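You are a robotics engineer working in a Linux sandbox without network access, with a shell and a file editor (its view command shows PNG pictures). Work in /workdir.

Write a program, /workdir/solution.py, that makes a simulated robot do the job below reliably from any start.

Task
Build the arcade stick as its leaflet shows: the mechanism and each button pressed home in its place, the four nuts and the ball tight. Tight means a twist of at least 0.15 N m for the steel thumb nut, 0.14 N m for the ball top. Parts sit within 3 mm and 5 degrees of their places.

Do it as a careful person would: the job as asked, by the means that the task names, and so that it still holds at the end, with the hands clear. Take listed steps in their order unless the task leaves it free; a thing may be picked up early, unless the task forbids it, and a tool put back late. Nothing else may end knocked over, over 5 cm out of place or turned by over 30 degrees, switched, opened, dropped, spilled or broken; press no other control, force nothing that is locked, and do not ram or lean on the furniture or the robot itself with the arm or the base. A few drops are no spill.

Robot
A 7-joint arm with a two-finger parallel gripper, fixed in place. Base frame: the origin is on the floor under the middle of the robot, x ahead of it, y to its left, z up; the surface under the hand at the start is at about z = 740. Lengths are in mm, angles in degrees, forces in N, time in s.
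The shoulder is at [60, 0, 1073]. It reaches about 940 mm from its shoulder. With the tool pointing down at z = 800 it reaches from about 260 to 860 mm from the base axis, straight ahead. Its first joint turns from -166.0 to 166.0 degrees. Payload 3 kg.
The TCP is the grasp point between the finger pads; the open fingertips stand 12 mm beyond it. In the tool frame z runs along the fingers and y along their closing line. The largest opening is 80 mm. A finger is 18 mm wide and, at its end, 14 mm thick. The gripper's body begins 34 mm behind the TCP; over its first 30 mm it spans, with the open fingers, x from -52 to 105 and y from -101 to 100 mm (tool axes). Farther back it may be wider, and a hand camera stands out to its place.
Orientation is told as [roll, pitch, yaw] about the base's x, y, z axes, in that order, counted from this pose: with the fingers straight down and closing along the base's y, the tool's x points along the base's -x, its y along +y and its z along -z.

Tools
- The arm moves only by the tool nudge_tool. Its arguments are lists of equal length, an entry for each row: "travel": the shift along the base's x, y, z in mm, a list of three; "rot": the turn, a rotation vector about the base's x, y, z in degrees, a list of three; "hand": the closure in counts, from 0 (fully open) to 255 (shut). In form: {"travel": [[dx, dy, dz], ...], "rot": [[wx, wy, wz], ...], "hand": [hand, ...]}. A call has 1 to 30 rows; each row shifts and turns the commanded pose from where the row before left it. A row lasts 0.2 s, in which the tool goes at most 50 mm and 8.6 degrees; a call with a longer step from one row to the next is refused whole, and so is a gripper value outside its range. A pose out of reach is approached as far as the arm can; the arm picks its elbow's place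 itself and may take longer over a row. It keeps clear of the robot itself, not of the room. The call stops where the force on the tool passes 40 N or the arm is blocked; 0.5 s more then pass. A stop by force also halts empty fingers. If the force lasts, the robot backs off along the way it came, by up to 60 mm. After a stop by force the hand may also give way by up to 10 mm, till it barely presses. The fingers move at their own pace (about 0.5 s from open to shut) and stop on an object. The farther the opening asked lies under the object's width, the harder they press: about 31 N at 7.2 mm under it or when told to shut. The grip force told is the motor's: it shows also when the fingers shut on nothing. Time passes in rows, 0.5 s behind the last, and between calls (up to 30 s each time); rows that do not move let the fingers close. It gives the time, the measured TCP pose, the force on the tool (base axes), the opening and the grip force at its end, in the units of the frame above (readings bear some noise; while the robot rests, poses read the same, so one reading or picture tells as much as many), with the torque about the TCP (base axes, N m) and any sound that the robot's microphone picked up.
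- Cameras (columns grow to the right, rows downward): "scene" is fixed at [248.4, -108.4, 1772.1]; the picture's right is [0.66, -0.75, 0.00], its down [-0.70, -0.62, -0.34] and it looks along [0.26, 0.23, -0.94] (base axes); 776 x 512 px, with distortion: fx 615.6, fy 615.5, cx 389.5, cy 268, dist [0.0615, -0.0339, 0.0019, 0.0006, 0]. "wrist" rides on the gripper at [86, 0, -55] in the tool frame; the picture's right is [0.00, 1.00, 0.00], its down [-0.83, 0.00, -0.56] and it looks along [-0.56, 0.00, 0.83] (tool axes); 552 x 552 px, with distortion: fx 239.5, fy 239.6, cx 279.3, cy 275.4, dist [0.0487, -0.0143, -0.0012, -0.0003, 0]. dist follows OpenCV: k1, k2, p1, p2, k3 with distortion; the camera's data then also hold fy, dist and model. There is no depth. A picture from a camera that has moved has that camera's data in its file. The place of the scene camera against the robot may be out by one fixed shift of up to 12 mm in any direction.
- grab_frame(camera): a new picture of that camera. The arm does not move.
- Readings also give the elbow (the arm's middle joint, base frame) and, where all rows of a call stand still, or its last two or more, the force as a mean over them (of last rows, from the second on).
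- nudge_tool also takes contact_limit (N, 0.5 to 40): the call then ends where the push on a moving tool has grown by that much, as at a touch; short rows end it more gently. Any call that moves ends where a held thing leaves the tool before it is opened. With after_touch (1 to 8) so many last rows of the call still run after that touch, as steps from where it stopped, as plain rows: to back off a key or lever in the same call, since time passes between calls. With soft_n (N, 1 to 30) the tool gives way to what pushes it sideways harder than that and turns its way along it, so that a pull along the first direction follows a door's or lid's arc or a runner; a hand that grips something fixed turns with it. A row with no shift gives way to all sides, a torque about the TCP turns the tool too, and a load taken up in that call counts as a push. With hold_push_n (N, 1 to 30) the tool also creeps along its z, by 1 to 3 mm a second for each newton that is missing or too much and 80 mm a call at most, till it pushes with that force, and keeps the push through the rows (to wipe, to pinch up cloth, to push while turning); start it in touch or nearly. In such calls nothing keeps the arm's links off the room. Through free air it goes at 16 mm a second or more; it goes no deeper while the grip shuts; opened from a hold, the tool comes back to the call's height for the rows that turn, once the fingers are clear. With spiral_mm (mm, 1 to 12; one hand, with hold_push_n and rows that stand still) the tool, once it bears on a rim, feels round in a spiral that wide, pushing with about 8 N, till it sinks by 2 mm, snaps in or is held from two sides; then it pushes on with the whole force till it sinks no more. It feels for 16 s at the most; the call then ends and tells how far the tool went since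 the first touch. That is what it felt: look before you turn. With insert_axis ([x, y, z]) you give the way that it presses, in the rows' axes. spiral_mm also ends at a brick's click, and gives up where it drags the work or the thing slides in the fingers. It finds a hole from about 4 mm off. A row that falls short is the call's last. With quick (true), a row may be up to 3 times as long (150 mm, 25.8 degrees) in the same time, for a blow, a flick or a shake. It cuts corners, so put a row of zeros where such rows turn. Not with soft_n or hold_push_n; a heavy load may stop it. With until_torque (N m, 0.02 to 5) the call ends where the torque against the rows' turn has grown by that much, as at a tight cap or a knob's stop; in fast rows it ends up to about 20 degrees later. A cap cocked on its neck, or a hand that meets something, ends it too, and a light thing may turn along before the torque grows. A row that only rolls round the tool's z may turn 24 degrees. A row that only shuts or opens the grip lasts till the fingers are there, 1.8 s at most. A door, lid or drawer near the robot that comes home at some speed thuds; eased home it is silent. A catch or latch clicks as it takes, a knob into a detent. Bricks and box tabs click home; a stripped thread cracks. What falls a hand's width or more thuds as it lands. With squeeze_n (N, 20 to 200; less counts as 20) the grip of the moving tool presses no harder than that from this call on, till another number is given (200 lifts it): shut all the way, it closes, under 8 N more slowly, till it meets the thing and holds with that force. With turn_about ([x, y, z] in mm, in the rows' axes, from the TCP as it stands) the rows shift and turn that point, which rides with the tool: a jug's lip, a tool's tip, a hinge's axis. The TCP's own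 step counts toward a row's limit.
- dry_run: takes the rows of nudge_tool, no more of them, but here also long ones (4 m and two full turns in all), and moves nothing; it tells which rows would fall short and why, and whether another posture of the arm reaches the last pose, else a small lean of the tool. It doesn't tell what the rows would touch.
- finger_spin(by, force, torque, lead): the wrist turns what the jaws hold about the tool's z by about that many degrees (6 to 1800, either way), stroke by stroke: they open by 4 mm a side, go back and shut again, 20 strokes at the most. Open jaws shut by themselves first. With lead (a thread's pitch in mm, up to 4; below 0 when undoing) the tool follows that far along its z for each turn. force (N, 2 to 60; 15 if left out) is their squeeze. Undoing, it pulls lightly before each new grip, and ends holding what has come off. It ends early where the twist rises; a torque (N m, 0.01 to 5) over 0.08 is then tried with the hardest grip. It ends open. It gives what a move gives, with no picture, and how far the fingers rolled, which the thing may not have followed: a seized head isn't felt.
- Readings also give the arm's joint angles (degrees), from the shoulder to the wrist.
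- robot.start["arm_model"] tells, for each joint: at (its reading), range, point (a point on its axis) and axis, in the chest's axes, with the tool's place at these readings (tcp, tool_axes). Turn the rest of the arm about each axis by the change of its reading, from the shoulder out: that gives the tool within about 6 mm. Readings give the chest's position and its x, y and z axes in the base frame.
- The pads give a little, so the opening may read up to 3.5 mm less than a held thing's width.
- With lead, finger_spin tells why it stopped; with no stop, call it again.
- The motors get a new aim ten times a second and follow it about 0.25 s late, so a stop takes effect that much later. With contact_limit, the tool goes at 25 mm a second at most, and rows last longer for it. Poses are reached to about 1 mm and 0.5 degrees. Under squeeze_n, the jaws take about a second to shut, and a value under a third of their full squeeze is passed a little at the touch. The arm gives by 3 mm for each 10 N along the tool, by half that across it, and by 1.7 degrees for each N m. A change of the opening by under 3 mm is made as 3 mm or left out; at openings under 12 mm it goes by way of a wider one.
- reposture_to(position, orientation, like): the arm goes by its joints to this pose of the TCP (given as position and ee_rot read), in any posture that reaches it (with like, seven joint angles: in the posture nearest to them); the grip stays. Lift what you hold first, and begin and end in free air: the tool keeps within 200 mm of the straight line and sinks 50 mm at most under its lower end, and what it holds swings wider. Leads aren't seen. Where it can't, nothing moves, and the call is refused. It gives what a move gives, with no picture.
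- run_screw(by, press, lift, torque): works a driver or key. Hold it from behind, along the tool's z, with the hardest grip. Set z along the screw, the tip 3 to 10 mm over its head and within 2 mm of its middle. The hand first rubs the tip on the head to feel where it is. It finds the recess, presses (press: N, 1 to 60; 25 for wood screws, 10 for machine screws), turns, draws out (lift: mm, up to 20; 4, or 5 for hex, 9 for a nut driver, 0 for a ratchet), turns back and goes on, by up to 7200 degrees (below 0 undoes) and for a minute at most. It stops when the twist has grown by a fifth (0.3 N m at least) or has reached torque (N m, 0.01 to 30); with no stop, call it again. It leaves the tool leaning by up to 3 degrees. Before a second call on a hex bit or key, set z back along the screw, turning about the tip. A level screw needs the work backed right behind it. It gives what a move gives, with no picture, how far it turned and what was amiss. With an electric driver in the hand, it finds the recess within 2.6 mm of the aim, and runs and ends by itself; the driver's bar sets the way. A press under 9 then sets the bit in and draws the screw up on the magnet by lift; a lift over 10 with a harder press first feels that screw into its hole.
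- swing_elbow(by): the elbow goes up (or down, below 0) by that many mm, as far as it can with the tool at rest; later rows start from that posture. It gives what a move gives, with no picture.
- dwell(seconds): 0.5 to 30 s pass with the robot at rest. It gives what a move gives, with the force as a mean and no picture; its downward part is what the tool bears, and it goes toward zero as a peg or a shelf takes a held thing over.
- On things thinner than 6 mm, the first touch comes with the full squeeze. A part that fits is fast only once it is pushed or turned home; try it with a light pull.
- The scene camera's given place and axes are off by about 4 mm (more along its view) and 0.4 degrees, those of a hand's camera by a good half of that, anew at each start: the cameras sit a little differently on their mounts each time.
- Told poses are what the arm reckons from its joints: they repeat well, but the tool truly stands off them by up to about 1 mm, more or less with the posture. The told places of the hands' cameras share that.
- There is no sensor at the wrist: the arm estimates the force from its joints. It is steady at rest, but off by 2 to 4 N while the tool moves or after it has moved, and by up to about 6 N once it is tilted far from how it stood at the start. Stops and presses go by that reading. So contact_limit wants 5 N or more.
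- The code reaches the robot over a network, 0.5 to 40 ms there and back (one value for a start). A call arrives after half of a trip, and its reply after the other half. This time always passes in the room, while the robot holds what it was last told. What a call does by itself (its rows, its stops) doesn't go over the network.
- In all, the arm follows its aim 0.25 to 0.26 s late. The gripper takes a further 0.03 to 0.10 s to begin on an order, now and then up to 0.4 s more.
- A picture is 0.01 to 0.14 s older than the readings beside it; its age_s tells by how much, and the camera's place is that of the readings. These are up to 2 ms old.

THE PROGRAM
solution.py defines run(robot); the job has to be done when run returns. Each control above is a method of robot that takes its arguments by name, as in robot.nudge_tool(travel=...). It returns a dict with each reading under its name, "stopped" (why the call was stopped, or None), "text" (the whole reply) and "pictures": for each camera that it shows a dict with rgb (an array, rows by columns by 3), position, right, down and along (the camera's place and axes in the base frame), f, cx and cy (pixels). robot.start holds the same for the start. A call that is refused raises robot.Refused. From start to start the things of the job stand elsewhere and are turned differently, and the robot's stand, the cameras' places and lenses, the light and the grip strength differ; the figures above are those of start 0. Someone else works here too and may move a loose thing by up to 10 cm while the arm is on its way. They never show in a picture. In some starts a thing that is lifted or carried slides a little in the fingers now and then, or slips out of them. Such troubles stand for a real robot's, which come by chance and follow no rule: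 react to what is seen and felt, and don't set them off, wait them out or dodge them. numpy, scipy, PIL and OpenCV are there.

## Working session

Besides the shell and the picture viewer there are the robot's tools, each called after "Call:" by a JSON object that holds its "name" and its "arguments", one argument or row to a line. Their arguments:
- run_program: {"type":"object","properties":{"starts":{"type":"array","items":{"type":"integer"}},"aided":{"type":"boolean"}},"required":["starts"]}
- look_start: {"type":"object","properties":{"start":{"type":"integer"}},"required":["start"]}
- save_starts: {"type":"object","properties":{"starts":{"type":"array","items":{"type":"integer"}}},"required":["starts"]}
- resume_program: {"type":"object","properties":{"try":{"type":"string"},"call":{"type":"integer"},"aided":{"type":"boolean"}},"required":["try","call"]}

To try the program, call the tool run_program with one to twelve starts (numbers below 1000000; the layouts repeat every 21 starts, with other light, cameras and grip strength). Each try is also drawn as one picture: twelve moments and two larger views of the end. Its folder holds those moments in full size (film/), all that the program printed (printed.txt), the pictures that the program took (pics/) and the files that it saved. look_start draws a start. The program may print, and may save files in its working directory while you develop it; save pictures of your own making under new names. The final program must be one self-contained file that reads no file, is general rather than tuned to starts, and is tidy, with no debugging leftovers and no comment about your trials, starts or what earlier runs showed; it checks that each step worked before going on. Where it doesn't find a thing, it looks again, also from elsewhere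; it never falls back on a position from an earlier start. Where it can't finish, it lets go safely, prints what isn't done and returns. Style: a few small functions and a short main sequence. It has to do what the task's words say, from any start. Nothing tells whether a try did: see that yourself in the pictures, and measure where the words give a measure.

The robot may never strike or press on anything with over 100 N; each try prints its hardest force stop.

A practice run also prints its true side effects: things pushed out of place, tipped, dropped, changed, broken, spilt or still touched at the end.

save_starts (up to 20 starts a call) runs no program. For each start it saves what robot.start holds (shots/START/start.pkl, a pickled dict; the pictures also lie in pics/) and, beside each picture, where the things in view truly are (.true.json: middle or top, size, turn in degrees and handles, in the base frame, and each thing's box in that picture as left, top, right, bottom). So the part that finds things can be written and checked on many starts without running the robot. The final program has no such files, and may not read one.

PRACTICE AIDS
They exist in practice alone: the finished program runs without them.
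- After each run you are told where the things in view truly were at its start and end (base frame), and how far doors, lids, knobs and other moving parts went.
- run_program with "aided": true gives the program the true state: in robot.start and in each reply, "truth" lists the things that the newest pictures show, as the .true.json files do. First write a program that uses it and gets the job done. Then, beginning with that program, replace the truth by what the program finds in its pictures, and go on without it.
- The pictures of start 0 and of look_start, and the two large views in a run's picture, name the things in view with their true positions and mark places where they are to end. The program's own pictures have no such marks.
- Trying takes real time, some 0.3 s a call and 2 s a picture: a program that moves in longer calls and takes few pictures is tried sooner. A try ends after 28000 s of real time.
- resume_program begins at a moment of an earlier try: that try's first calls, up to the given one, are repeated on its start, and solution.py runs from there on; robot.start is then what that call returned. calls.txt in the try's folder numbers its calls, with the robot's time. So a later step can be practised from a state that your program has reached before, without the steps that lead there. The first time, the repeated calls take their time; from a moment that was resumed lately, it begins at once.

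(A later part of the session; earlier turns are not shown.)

```bash
cd /workdir; cat dev/src/70_handling.py
```

```text
# square: the fingers close squarely on the part, and roll it by the skew as they do; straight: it can go to its seat so.
Grip = namedtuple("Grip", "pose opening square straight skew cost", defaults=[False, False, 0.0, 0.0])
LEANS = (0, 12, -12, 24, -24, 36, -32)


def grip_point(thing):
    return thing.place.at(thing.part.grip if thing.place.tilt < 25 else [0, 0, thing.part.waist or 0])


def square_grips(thing, spare):
    part, place = thing
    axis, upright = place.axes[:, 2], place.tilt < 25
    pitches = (0,) if part.waist is None else LEANS if upright else range(-32, 61, 4)
    if 25 <= place.tilt <= 155:
        turns, yaws = [roll * axis for roll in (0, -8, 8, -16, 16)], bearing(axis) + np.array([0, 180])
    else:
        turns = [np.degrees(np.cross(UP, axis)) * np.sign(axis[2])]
        yaws = place.yaw + np.array(part.yaws) if part.yaws else range(0, 360, 15)
    for vector, yaw, pitch in product(turns, yaws, pitches):
        pose = tool_pose(Place(grip_point(thing), turn(vector)) @ tool_place(pose_at([0, 0, 0], yaw, pitch)))
        for skew in (0, pose[3]) if place.tilt > 4 and len(turns) == 1 else (0,):
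            yield Grip(pose - [0, 0, 0, skew, 0, 0], part.width + spare, True, upright and not pitch, skew, 0.2 * abs(skew))


def rough_grips(thing):
    """Grips from any side and off the middle, good enough to move a part out into the open."""
    part, place = thing
    points = [grip_point(thing)] * bool(part.waist) + [place.at([0, 0, 18]) + 10 * UP] * (part is MECHANISM)
    for point, yaw, pitch, aside in product(points, range(0, 360, 15), LEANS, (0, 6, -6)):
        tool = tool_place(pose_at(point, yaw, pitch)) @ Place([aside, 0, 0])
        x, y, _ = (tool.inverse() @ place).at(part.body).T
        low, high = np.percentile(y[np.abs(x) < 12], [0, 100])
        if high - low < 62:
            yield Grip(tool_pose(tool @ Place([0, (low + high) / 2, 0])), high - low + 7, cost=abs(aside))


def with_room(bench, thing, grips):
    """Those of the grips that leave the fingers and the hand room, each raised clear of the ground."""
    part, others = thing.part, bench.obstacles(thing)
    blocks, top = bench.floors() + others + part.blocks(thing.place), thing.place.at(part.body)[:, 2].max()
    for grip in grips:
        fingers = tool_place(grip.pose).at(np.vstack([finger_points(grip.opening), finger_points(min(grip.opening, part.width))]))
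        rise = max(0.0, (bench.ground(fingers, 2.5) - fingers[:, 2]).max() + min(2.0, part.height - 2))
        pose = raised(grip.pose, rise)
        if rise < 10.5 and pose[2] < top + 10.5:
            room = min(gaps(fingers + rise * UP, others).min(), gaps(tool_place(pose).at(HAND), blocks).min() - 2.5)
            if room > 1.5:
                yield grip._replace(pose=pose, cost=grip.cost + 0.5 * rise - 0.5 * min(room, 12))


def landings(held):
    """The ways to set the held part down on level ground at the origin: cost, the part's tilt, the tool's pose.
    Upright is best; an upturned part gets there by way of its side."""
    part, place = held
    lean = np.degrees(np.arctan2(-place.axes[0, 2], -place.axes[2, 2]))
    options, fingers = [], finger_points(part.width + 8)
    if abs(place.axes[1, 2]) > 0.15 or part.waist is None:
        return []
    for tilt, cost in ((0, 0), (part.lying, 60), (part.lying + 12, 70), (part.lying + 24, 80), (180, 130)):
        for pitch in {wrap(tilt - lean), wrap(-tilt - lean)}:
            tool = tool_place(pose_at([0, 0, 0], 0, pitch))
            if part.yaws and 0 < tilt < 180:
                axes = (tool @ place).axes
                tool = Place([0, 0, 0], turn(((bearing(axes[2]) + 45) % 90 - 45) * axes[:, 2])) @ tool
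            height = -(tool @ place).at(part.body)[:, 2].min()
            hand = min(tool.at(fingers)[:, 2].min() - 1, tool.at(HAND)[:, 2].min() - 5) + height
            if -45 < pitch < 88 and hand > -12:
                options.append((cost + 5 * max(0, -hand) - 0.3 * min(hand, 10), tilt,
                                raised(tool_pose(tool), height + max(0, -hand))))
    return sorted(options, key=lambda option: option[0])


def choose_grip(bench, thing):
    """The best grip on the thing, or None. Where it is tight, the fingers open less, or take it anyhow."""
    options, best = [], None
    for tier, grips in enumerate((square_grips(thing, thing.part.spare), square_grips(thing, 6), rough_grips(thing))):
        for grip in with_room(bench, thing, grips):
            held = Thing(thing.part, tool_place(grip.pose).inverse() @ thing.place)
            cost = -100 if grip.straight else min([option[0] for option in landings(held)], default=150)
            cost += np.abs([*grip.pose[3:5], wrap(grip.pose[5] - bench.arm.easy_yaw(grip.pose))]) @ [0.3, 0.03, 0.01]
            options.append(grip._replace(cost=grip.cost + cost + 20 * tier + 35 * bench.mishaps_near(grip.pose)))
        best = next((grip for grip in sorted(options, key=lambda grip: grip.cost)
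                     if bench.reaches(grip.pose) and bench.reaches(raised(grip.pose, 70))), None)
        if best and not bench.mishaps_near(best.pose):
            break
    return best


def next_thing(bench, part):
    """The loose part of this kind that is easiest to take; if none can be taken, a part that is in its way."""
    def distance(thing, point):
        return np.linalg.norm(grip_point(thing) - point)

    things = [thing for thing in bench.loose if thing.part is part]
    costs = [grip.cost + 0.01 * distance(thing, bench.arm.pose[:3]) if (grip := choose_grip(bench, thing)) else np.inf
             for thing in things]
    if min(costs) == np.inf:
        pairs = [(distance(other, grip_point(thing)), other) for thing in things for other in bench.loose
                 if other.part.waist and other is not thing]
        for gap, other in sorted(pairs, key=lambda pair: pair[0]):
            if gap < 110 and choose_grip(bench, other):
                return other
    return things[np.argmin(costs)]


def poise(bench, pose, opening):
    """Opens the fingers and brings them over the pose."""
    bench.arm.open(opening, squeeze_n=200)
    above = bench.free_above(pose, 10)
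    bench.travel(above)
    bench.arm.settle(bench.arm.unwound(above), 0.6)


def close_in(bench, pose):
    """Lowers the open fingers round a part."""
    arm = bench.arm
    pose = np.r_[pose[:5], arm.pose[5] + wrap(pose[5] - arm.pose[5])]
    if arm.move(pose, step=3.5, contact_limit=8):
        arm.settle(pose)
    if not arm.is_at(pose):
        bench.shunned.append(pose)
        raise Failed("the fingers did not get round the part")


def take(bench, thing, grip):
    """Grips the thing, if it is still there, and lifts it a little."""
    arm, part = bench.arm, thing.part
    poise(bench, grip.pose, grip.opening)
    views = showing(bench, [bench.look()], thing.place.at(part.middle) - 0.25 * part.height * UP)
    match = fit(part.shape, views, thing.place, (2, 2, 0, 0, 0, 2))[1]
    log('   poised', round(match, 2), len(views))
    if views and match < 0.3:
        bench.shunned.append(grip.pose)
        raise Failed(f"the {part.name} is no longer there")
    close_in(bench, grip.pose)
    to_tool, width = tool_place(arm.pose + [0, 0, 0, grip.skew, 0, 0]).inverse(), arm.shut(part.squeeze)
    if not (-5 < width - part.width < 2 if grip.square else width > 0.45 * part.width):
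        bench.shunned.append(grip.pose)
        raise Failed(f"the fingers missed the {part.name}")
    bench.held = Thing(part, Place([0, -to_tool.at(grip_point(thing))[1] * grip.square, 0]) @ to_tool @ thing.place)
    bench.loose, bench.taken_at = [other for other in bench.loose if other is not thing], arm.pose
    if not arm.shift(16 * UP, step=4.0, contact_limit=15):
        bench.shunned.append(grip.pose)
        bench.loose.append(release(bench) if still_held(bench) else thing)
        raise Failed(f"the {part.name} did not come up")


def still_held(bench):
    arm, held = bench.arm, bench.held
    return held is not None and arm.width > 0.45 * held.part.width and "left the tool" not in (arm.reply["stopped"] or "")


def check_held(bench):
    if not still_held(bench):
        raise Failed(f"the {bench.held.part.name} has slipped out")


def has_slid(bench):
    """Looks whether the part has slid or swung in the fingers, and notes where it sits now if so."""
    check_held(bench)
    (part, place), views = bench.held, [bench.look(tool_place(bench.arm.pose))]
    unmoved = fit(part.shape, views, place, (0.5, 0.3, 0.5, 0.3, 1, 1), (1.2, 1.0))[1]
    swing = 120 if part is MECHANISM else 18
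    swung = [Place([0, 0, 0], turn([0, angle, 0])) @ place for angle in range(-swing, swing + 1, 6)]
    fits = [fit(part.shape, views, guess, (1.5, 0.5, 1.5, 1, 3, 2), (2.0, 1.2, 1.0))
            for guess in [place, *search(part.shape, views, swung, 12, 1.5, 3, along=(0, 2))]]
    fits = [(seen, match, np.linalg.norm(seen.at(part.body) - place.at(part.body), axis=1).mean()) for seen, match, _ in fits]
    seen, match, way = max(fits, key=lambda result: result[1] - 0.008 * min(result[2], 12))
    slid = way > 2.5 and match > max(unmoved + 0.15, part.sure)
    note_held(bench, f'held {unmoved:.2f} {"SLID" * int(slid)}', match, place, seen)
    if slid:
        bench.held = Thing(part, seen)
    return slid


def pose_for(held, seat, near):
    """The tool's pose, next to the one given, that has the held part at the seat."""
    if not held.part.yaws:
        axes = tool_axes(near) @ held.place.axes
        seat = Place(seat.point, Rotation.align_vectors(seat.axes[:, 2], axes[:, 2])[0].as_matrix() @ axes)
    pose = tool_pose(seat @ held.place.inverse())
    return np.r_[pose[:5], near[5] + wrap(pose[5] - near[5])]


def lower(bench, pose, beyond):
    """Goes down till the load touches, but no farther than so much beyond the pose; gives the height over the pose."""
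    arm = bench.arm
    arm.shift((pose[2] - beyond - arm.pose[2]) * UP, step=1.5, contact_limit=6)
    check_held(bench)
    return arm.pose[2] - pose[2]


def release(bench):
    """Opens the fingers and lifts them clear; gives the thing as it was left."""
    arm, (part, place) = bench.arm, bench.held
    thing, bench.held = Thing(part, tool_place(arm.pose) @ place), None
    arm.open(arm.width + 10, squeeze_n=200)
    arm.shift((thing.place.at(part.body)[:, 2].max() + 22 - arm.pose[2]) * UP, step=6.0)
    return thing


def next_grip(part, place):
    """The grip for which a part that is set down must leave room."""
    if 25 <= place.tilt <= 155:
        return pose_at(place.at([0, 0, part.waist]), bearing(place.axes[:, 2]) + 180, -24)
    return pose_at(place.at(part.grip if place.tilt < 25 else [0, 0, part.waist]), place.yaw if part.yaws else 90)


def free_spot(bench, landing):
    """The landing pose, shifted and turned to where the mat has room for the held part."""
    part, blocks = bench.held.part, bench.obstacles()
    spots = np.array([(x, y, MAT) for x in range(-380, 400, 20) for y in range(-170, -110, 10)], float)
    spare = np.minimum(beside(spots, blocks).min(0) - part.radius, -beside(spots, GROUND[1:2])[0] - 0.6 * part.radius + 12)
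    cost = 0.02 * np.linalg.norm(spots - bench.arm.pose[:3], axis=1) - np.minimum(spare, 35)
    for spot in spots[np.argsort(cost)][np.sort(cost) < 0][:60]:
        options = []
        for yaw in range(0, 360, 15):
            pose = landing + [*spot, 0, 0, yaw]
            pose[:2] += spot[:2] - (tool_place(pose) @ bench.held.place).at(part.middle)[:2]
            poses = [pose, next_grip(part, tool_place(pose) @ bench.held.place)]
            room = min(bench.clearance(p, part.width + part.spare, blocks, load) for p, load in zip(poses, (bench.held, None)))
            if room > 10 and not bench.mishaps_near(pose) and all(bench.reaches(p) for p in (*poses, raised(pose, 80))):
                options.append((min(room, 25) + min(bench.arm.reach(bench.arm.unwound(pose))[0], 25), pose))
        if options:
            return max(options, key=lambda option: option[0])[1]
    return None


def resting_pose(bench):
    """The pose that has the held part on the mat, as nearly upright as the grip allows; else, back where it lay."""
    part, place = bench.held
    as_it_lay = bench.taken_at * [0, 0, 0, 1, 1, 0]
    as_it_lay[2] = -(tool_place(as_it_lay) @ place).at(part.body)[:, 2].min()
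    for landing in [option[2] for option in landings(bench.held)] + [as_it_lay] * bool(part.waist):
        pose = free_spot(bench, landing)
        if pose is not None:
            return pose
    return bench.taken_at


def set_down(bench):
    arm = bench.arm
    for _ in range(3):
        pose = resting_pose(bench)
        log('   set down', round((tool_place(pose) @ bench.held.place).tilt), pose)
        bench.travel(bench.free_above(pose, 15))
        if not has_slid(bench):
            break
    pose = np.r_[arm.pose[:2], pose[2], arm.pose[3:]]
    height = lower(bench, pose, min(15, bench.clearance(pose, arm.width, bench.floors()) - 1))
    log('   touch', round(height, 1))
    if height > 12:
        bench.shunned.append(pose)
        raise Failed("something lies where the part was to be set down")
    bench.loose.append(release(bench))


def find(bench, part):
    """The next thing to take on the way to having this part, measured from close by."""
    for doubt in range(4):
        if any(thing.part is part for thing in bench.loose):
            thing = examine(bench, next_thing(bench, part), doubt)
            if thing:
                return thing
        if doubt < 3:
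            take_stock(bench, closely=doubt > 0)
    raise Failed(f"no {part.name} was found")


def fetch(bench, part):
    """Ends with the part in the hand, upright and taken straight from above."""
    for _ in range(8):
        thing = find(bench, part)
        grip = choose_grip(bench, thing)
        log('  take', thing.part.name, show(thing.place), grip and (grip.pose, round(grip.opening), round(grip.cost)))
        if grip:
            take(bench, thing, grip)
            if grip.straight and thing.part is part:
                return
            set_down(bench)
        elif next_thing(bench, part) is thing:
            break
    raise Failed(f"there is no way to take the {part.name} upright")
```

```bash
cd /workdir; cat dev/src/80_job.py dev/src/99_dev.py dev/t.py dev/rec.py dev/why.sh dev/build.sh
```

```text
def over_seat(bench, step):
    """Brings the held part over its seat, true to how it sits in the fingers; gives the tool's pose at the seat."""
    held, arm, blocks, options = bench.held, bench.arm, bench.obstacles(), []
    for angle in range(0, 360, 180 if held.part.yaws else 15) if held.part is not PANEL else [0]:
        seat = step.seat @ Place([0, 0, 0], turn(angle * UP))
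        pose = arm.unwound(tool_pose(seat @ held.place.inverse()))
        room = min(15, gaps(tool_place(pose).at(HAND), blocks).min())
        if bench.reaches(pose):
            options.append((0.05 * abs(pose[5] - arm.easy_yaw(pose)) + 12 * bench.mishaps_near(pose) - room, seat, pose))
    if not options:
        raise OutOfReach(f"the seat of the {held.part.name} is out of reach")
    _, seat, pose = min(options, key=lambda option: option[0])
    bench.travel(raised(pose_for(held, seat, pose), step.lead))
    if has_slid(bench) and held.part.waist:
        raise Failed(f"the {held.part.name} has slid in the fingers")
    pose = pose_for(bench.held, seat, arm.pose)
    arm.settle(raised(pose, step.lead), 0.3)
    return pose


def push(arm, force, **options):
    arm.rows(np.zeros((8, 3)), np.zeros((8, 3)), hold_push_n=force, **options)
    log('   push', arm.pose[:3], arm.reply['contact_force'], extra(arm))


def put_in(bench, step):
    """Lowers the held part into its seat, feeling round for the way in if it lands on something, and lets go."""
    arm, pose = bench.arm, over_seat(bench, step)
    for spiral in (2, 4, None):
        height = lower(bench, pose, 3.5 - step.short)
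        log('   lowered', round(height, 1), arm.pose[:2] - pose[:2], arm.reply['contact_force'], arm.reply['stopped'] is not None)
        if height < step.short:
            bench.placed = [Thing(step.part, Place(height * UP) @ step.seat)]
            release(bench)
            return
        if spiral:
            push(arm, 9, spiral_mm=spiral)
    bench.shunned.append(pose)
    raise Failed(f"the {step.part.name} did not go into its seat")


def press_home(bench, step):
    """Presses on the part's top with the shut fingers, till it is heard and felt to be home."""
    arm, home = bench.arm, step.seat.at([0, 0, step.part.height + 12])
    arm.shut()
    yaw = arm.pose[5] if np.linalg.norm((arm.pose[:3] - home)[:2]) < 10 else arm.easy_yaw(home)
    bench.travel(bench.free_above(pose_at(home, yaw), 5))
    arm.clip = None
    arm.shift((home[2] - 3 - arm.pose[2]) * UP, step=2.0, contact_limit=6)
    for force in (22, 30):
        if arm.clip != "snap":
            push(arm, force)
    height = arm.pose[2] - home[2]
    arm.shift(24 * UP, step=6.0)
    if abs(height) > (2.5 if arm.clip == "snap" else 0.9):
        raise Failed(f"the {step.part.name} did not go home")


def get_round(bench, step, rise):
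    """Brings the open fingers round the part at its seat; gives the point at which they hold it once it is home."""
    arm, part = bench.arm, step.part
    point = np.r_[bench.placed[0].place.point[:2], step.seat.at(part.grip)[2]]
    yaw = arm.pose[5] if np.linalg.norm((arm.pose[:3] - point)[:2]) < 10 else arm.easy_yaw(point)
    poise(bench, pose_at(point + rise * UP, yaw), part.width + part.spare)
    close_in(bench, pose_at(point + rise * UP, yaw))
    return point


def wring(arm, part, point, squeeze):
    """Turns the part on till the pads slip on it; gives the twist that it bore."""
    middle = arm.easy_yaw(point)
    arm.settle(pose_at(point, np.clip(arm.pose[5], middle - 120, middle + 140)))
    if not -5 < arm.shut(squeeze) - part.width < 2:
        raise Failed(f"the {part.name} is not on its thread")
    arm.rows(np.zeros((14, 3)), [-2 * UP] * 12 + [0 * UP] * 2)
    borne, force = arm.reply["moment"][2], arm.reply["finger_force"]
    arm.open(part.width + part.spare, squeeze_n=200)
    log('   wring', borne, arm.reply["moment"][2], '=', round(borne - arm.reply["moment"][2], 2), force)
    return borne - arm.reply["moment"][2]


def screw_tight(bench, step, squeeze=200):
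    """Runs the part down its thread, and tightens it till it bears well over the twist that is asked for."""
    arm, part, point = bench.arm, step.part, get_round(bench, step, 3)
    for spell in range(6):
        arm.settle(pose_at(point + 3 * UP, arm.pose[5]))
        reason = arm.note(bench.robot.finger_spin(by=1800, force=15, torque=0.15, lead=1.0))["stopped"]
        log('   spin', arm.pose[:3], extra(arm))
        arm.open(part.width + part.spare, squeeze_n=200)
        if (reason or spell) and any(wring(arm, part, point, squeeze) > 0.19 for _ in range(2)):
            arm.shift((part.height - part.grip[2] + 22) * UP, step=6.0)
            return
    raise Failed(f"the {part.name} did not get tight")


def fasten_ball(bench, step):
    """Screws the ball tight. As that can lever the mechanism out of its clips, it is then tried with a light pull."""
    arm = bench.arm
    screw_tight(bench, step, squeeze=20)
    for _ in range(3):
        get_round(bench, step, 0)
        arm.shut()
        height, arm.clip = arm.pose[2], None
        arm.shift(4 * UP, step=1.0)
        loose = arm.pose[2] - height > 1.5
        log('   pull', round(arm.pose[2] - height, 1), arm.reply['contact_force'])
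        arm.shift(-4 * UP * (not loose))
        arm.open(step.part.width + step.part.spare)
        arm.shift(38 * UP, step=6.0)
        if not loose and arm.clip != "pop":
            return
        press_home(bench, step)
    raise Failed("the mechanism does not stay in its clips")


# lead: the height over its seat from which a part is lowered; short: how far over it the fingers may let go;
# mark: the shape and place of something on the case, by which to take aim first.
Step = namedtuple("Step", "part seat lead short fasten mark", defaults=[None, None])
MECHANISM_SEAT, PANEL_SEAT = Place([*STICK, FLOOR - 0.8], turn(90 * UP)), Place([0, 0, RIM])
STEPS = [Step(MECHANISM, MECHANISM_SEAT, 24, 3.2, press_home),
         Step(BOARD, Place([48, 0, 24.5]), 20, 2.2),
         Step(PANEL, PANEL_SEAT, 50, 2.2),
         *[Step(NUT, Place([x, y, TOP]), 18, 7.5, screw_tight, (STUD, Place([x, y, TOP]))) for x, y in STUDS],
         *[Step(BUTTONS[colour], Place([x, y, TOP - 25]), 36, 15.5, press_home, None if i else (PANEL.shape, PANEL_SEAT))
           for i, (colour, x, y) in enumerate(BUTTON_HOLES)],
         Step(SLEEVE, Place([*STICK, 55]), 58, 2.2),
         Step(WASHER, Place([*STICK, TOP]), 46, 7.5),
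         Step(BALL, Place([*STICK, 96.5]), 18, 6.5, fasten_ball)]


def at_seat(bench, step, skew=0):
    """The part as it shows at its seat, or None."""
    part, seat = step.part, step.seat
    shape = part.shape if PANEL in bench.wanted else part.shape.above(TOP - seat.point[2])
    views = bench.look_round(seat.at(part.middle), 70 + part.radius / 2 + part.height / 2, skew=skew)
    fits = [fit(shape, views, Place(rise * UP) @ seat, (2, 2, 3, 3, 3, 3)) for rise in np.arange(0, step.short + 6, 4)]
    place, match, _ = max(fits, key=lambda result: result[1] - 0.005 * (result[0].point - seat.point)[2])
    log('  at seat', round(match, 2), place.point - seat.point, round(place.tilt, 1), round(wrap(place.yaw - seat.yaw), 1))
    return Thing(part, place) if match > (0.75 if part is NUT else 0.55) else None     # a bare stud is much like a nut


def sits(thing, step, rise=3.0):
    """Whether the thing stands straight in its seat, or no more than so far over it."""
    if thing is None:
        return False
    offset = thing.place.at(step.part.middle) - step.seat.at(step.part.middle)
    return np.linalg.norm(offset[:2]) < 2.8 and offset[2] < rise and thing.place.tilt < 5


def free_hand(bench):
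    """Backs off, and sets down what the hand still holds."""
    arm = bench.arm
    if not still_held(bench):
        bench.held = None
        arm.open(arm.width + 6, squeeze_n=200)
    if not arm.shift(25 * UP, step=4.0, contact_limit=15) and bench.held:
        bench.placed = [release(bench)]
    if bench.held:
        set_down(bench)


def recover(bench, step):
    """After a mishap: frees the hand, and finds out where the part has got to."""
    free_hand(bench)
    if bench.placed:
        thing = at_seat(bench, step, skew=45)
        bench.placed = [thing] if sits(thing, step, step.short + 3 if step.fasten else 3) else []
        bench.loose += [thing] if thing and not bench.placed else []
    if not bench.placed and len(bench.loose) < len(bench.wanted):
        take_stock(bench)


def build_in(bench, step):
    """Fetches a part, puts it in and fastens it; tries again till it is felt and seen to be home."""
    for attempt in range(7):
        try:
            if attempt:
                recover(bench, step)
            if not bench.placed:
                if step.mark:
                    follow_case(bench, *step.mark)
                fetch(bench, step.part)
                put_in(bench, step)
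            if step.fasten:
                step.fasten(bench, step)
            if sits(at_seat(bench, step), step):
                bench.built, bench.placed = bench.built + [Thing(step.part, step.seat)], []
                return bench.wanted.remove(step.part)
            log('  NOT HOME')
        except (Failed, bench.robot.Refused) as trouble:
            log('  TROUBLE', trouble, bench.arm.pose, extra(bench.arm), bench.arm.width)
            print(f"Trouble with the {step.part.name}: {trouble}.")
    raise Failed(f"the {step.part.name} could not be built in")


def run(robot):
    bench = Bench(robot)
    try:
        glimpse_kit(bench)
        measure_kit(bench)
        take_stock(bench)
        for step in STEPS:
            build_in(bench, step)
    except (Failed, robot.Refused) as trouble:
        print(f"Stopped: {trouble}. Not done: {', '.join(part.name for part in bench.wanted)}.")
    else:
        print("The arcade stick is built.")
    with suppress(Failed, robot.Refused):
        free_hand(bench)


FOUND = []
np.set_printoptions(precision=1, suppress=True, linewidth=170)
def show(p): return f'{p.point} T{p.tilt:.1f} az{bearing(p.axes[:,2]):.0f} yaw{p.yaw:.1f}'
def extra(a):
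    return ' | '.join(l[:70] for l in a.reply['text'].split('\n') if l.split(':')[0] not in ('t','position','ee_rot','contact_force','moment','width','finger_force','joint angles','elbow','chest position','chest axes','stops so far') and not l.startswith('joints allow') and 'mean' not in l)
def log(*a):
    with open('log.txt', 'a') as f: print(*a, file=f)
def note_held(bench, what, match, old, new):
    part, truth = bench.held.part, ''
    if getattr(bench.robot, 'truth', None):
        want = (bench.arm.table @ tool_place(bench.arm.pose) @ bench.held.place).at([0, 0, part.height / 2])
        t = min(bench.robot.truth, key=lambda t: np.linalg.norm(t['centre'] - want))
        if np.linalg.norm(t['centre'] - want) < 25:
            truth = f"true {(t['centre'] - want) @ bench.arm.frame @ tool_axes(bench.arm.pose)} T{t['tilt']}/{(tool_place(bench.arm.pose) @ bench.held.place).tilt:.0f}"
    log('   ' + what, round(match, 2), new.at(part.middle) - old.at(part.middle), np.degrees(Rotation.from_matrix(new.axes @ old.axes.T).as_rotvec()), 'w', bench.arm.width, truth)
def run(robot):
    import time, traceback
    robot = Recorder(robot); bench = robot.bench = Bench(robot); t0 = time.time(); k = -1
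    try:
        robot.tag = 'kit'; glimpse_kit(bench); measure_kit(bench)
        log('kit', bench.arm.origin, round(bench.arm.angle, 2), np.round(bench.mount, 2).tolist())
        robot.tag = 'survey'; take_stock(bench)
        for k, step in enumerate(STEPS[:LAST]):
            log('step', k, step.part.name, 'call', robot.n, 't', bench.arm.reply['t'], 'wall', time.strftime('%H:%M:%S'), 'cpu', round(time.process_time())); robot.tag = f'{k}'
            build_in(bench, step)
        log('DONE', robot.n, bench.arm.reply['t'], bench.arm.clip)
    except Exception as e:
        log('FAILED', traceback.format_exc(), bench.arm.pose, extra(bench.arm)); print('FAILED', k, e)
    with suppress(Failed, robot.Refused): free_hand(bench)
LAST = 18


import pickle
class Recorder:
    """dev only: keeps every wrist picture with the state in which it was taken"""
    def __init__(self, robot):
        self._robot, self.start, self.Refused, self.tag, self.n, self.bench, self.truth = robot, robot.start, robot.Refused, '', 0, None, None
    def __getattr__(self, name):
        call = getattr(self._robot, name)
        def run(**k):
            r = call(**k); self.n += 1
            if r.get('truth'): self.truth = r['truth']
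            if self.bench and 'position' in r:
                a = self.bench.arm; opts = {n: v for n, v in k.items() if n not in ('travel', 'rot', 'hand', 'like', 'position', 'orientation')}
                with open('calls.log', 'a') as f: print(self.n, r['t'], name[:5], len(k.get('travel', [])), opts or '', (np.array(r['position']) - a.origin) @ a.frame, r['ee_rot'], 'w', r['width'], 'F', np.array(r['contact_force']) @ a.frame, 'M', r['moment'], (r['stopped'] or '')[:90], file=f)
            if 'heard:' in r.get('text', ''): log('   ~', name, re.findall(r'heard:.*', r['text']))
            if name == 'grab_frame' and k['camera'] == 'wrist' and self.bench:
                a = self.bench.arm; pic = dict(r['pictures']['wrist'])
                pic['rgb'] = cv2.imencode('.png', pic['rgb'])[1]
                pic.update(tag=self.tag, call=self.n, pose=a.pose, width=a.width, origin=a.origin, angle=a.angle, truth=r.get('truth'), mount=self.bench.mount)
                B = self.bench; pic['held'] = B.held and (B.held.part.name, B.held.place.point, B.held.place.axes); pic['loose'] = [(t.part.name, t.place.point, t.place.axes) for t in B.loose]
                with open('shots.pkl', 'ab') as f: pickle.dump(pic, f)
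            return r
        return run
#!/bin/bash
# usage: why.sh RUN  -> troubles of all starts of a run
cd /workdir; for d in runs/$1_start*; do echo "== $d $(grep '^step' $d/log.txt | tail -1 | cut -c1-80)"; grep -E '^step|TROUBLE|NOT HOME|missing \[.+\]|pop|crack|thud' $d/log.txt | awk '/^step/{s=$2;next}{print s": "$0}' | cut -c1-${2:-130} | awk '{k=$0; gsub(/[-0-9. ]+/,"",k); if(k!=p)print; p=k}' | head -${3:-12}; done
#!/bin/bash
# usage: build.sh [test file]  (a test file overrides run)
cd /workdir; cat dev/src/*.py > solution.py; for f in "$@"; do cat $f >> solution.py; done; python3 -m py_compile solution.py
```

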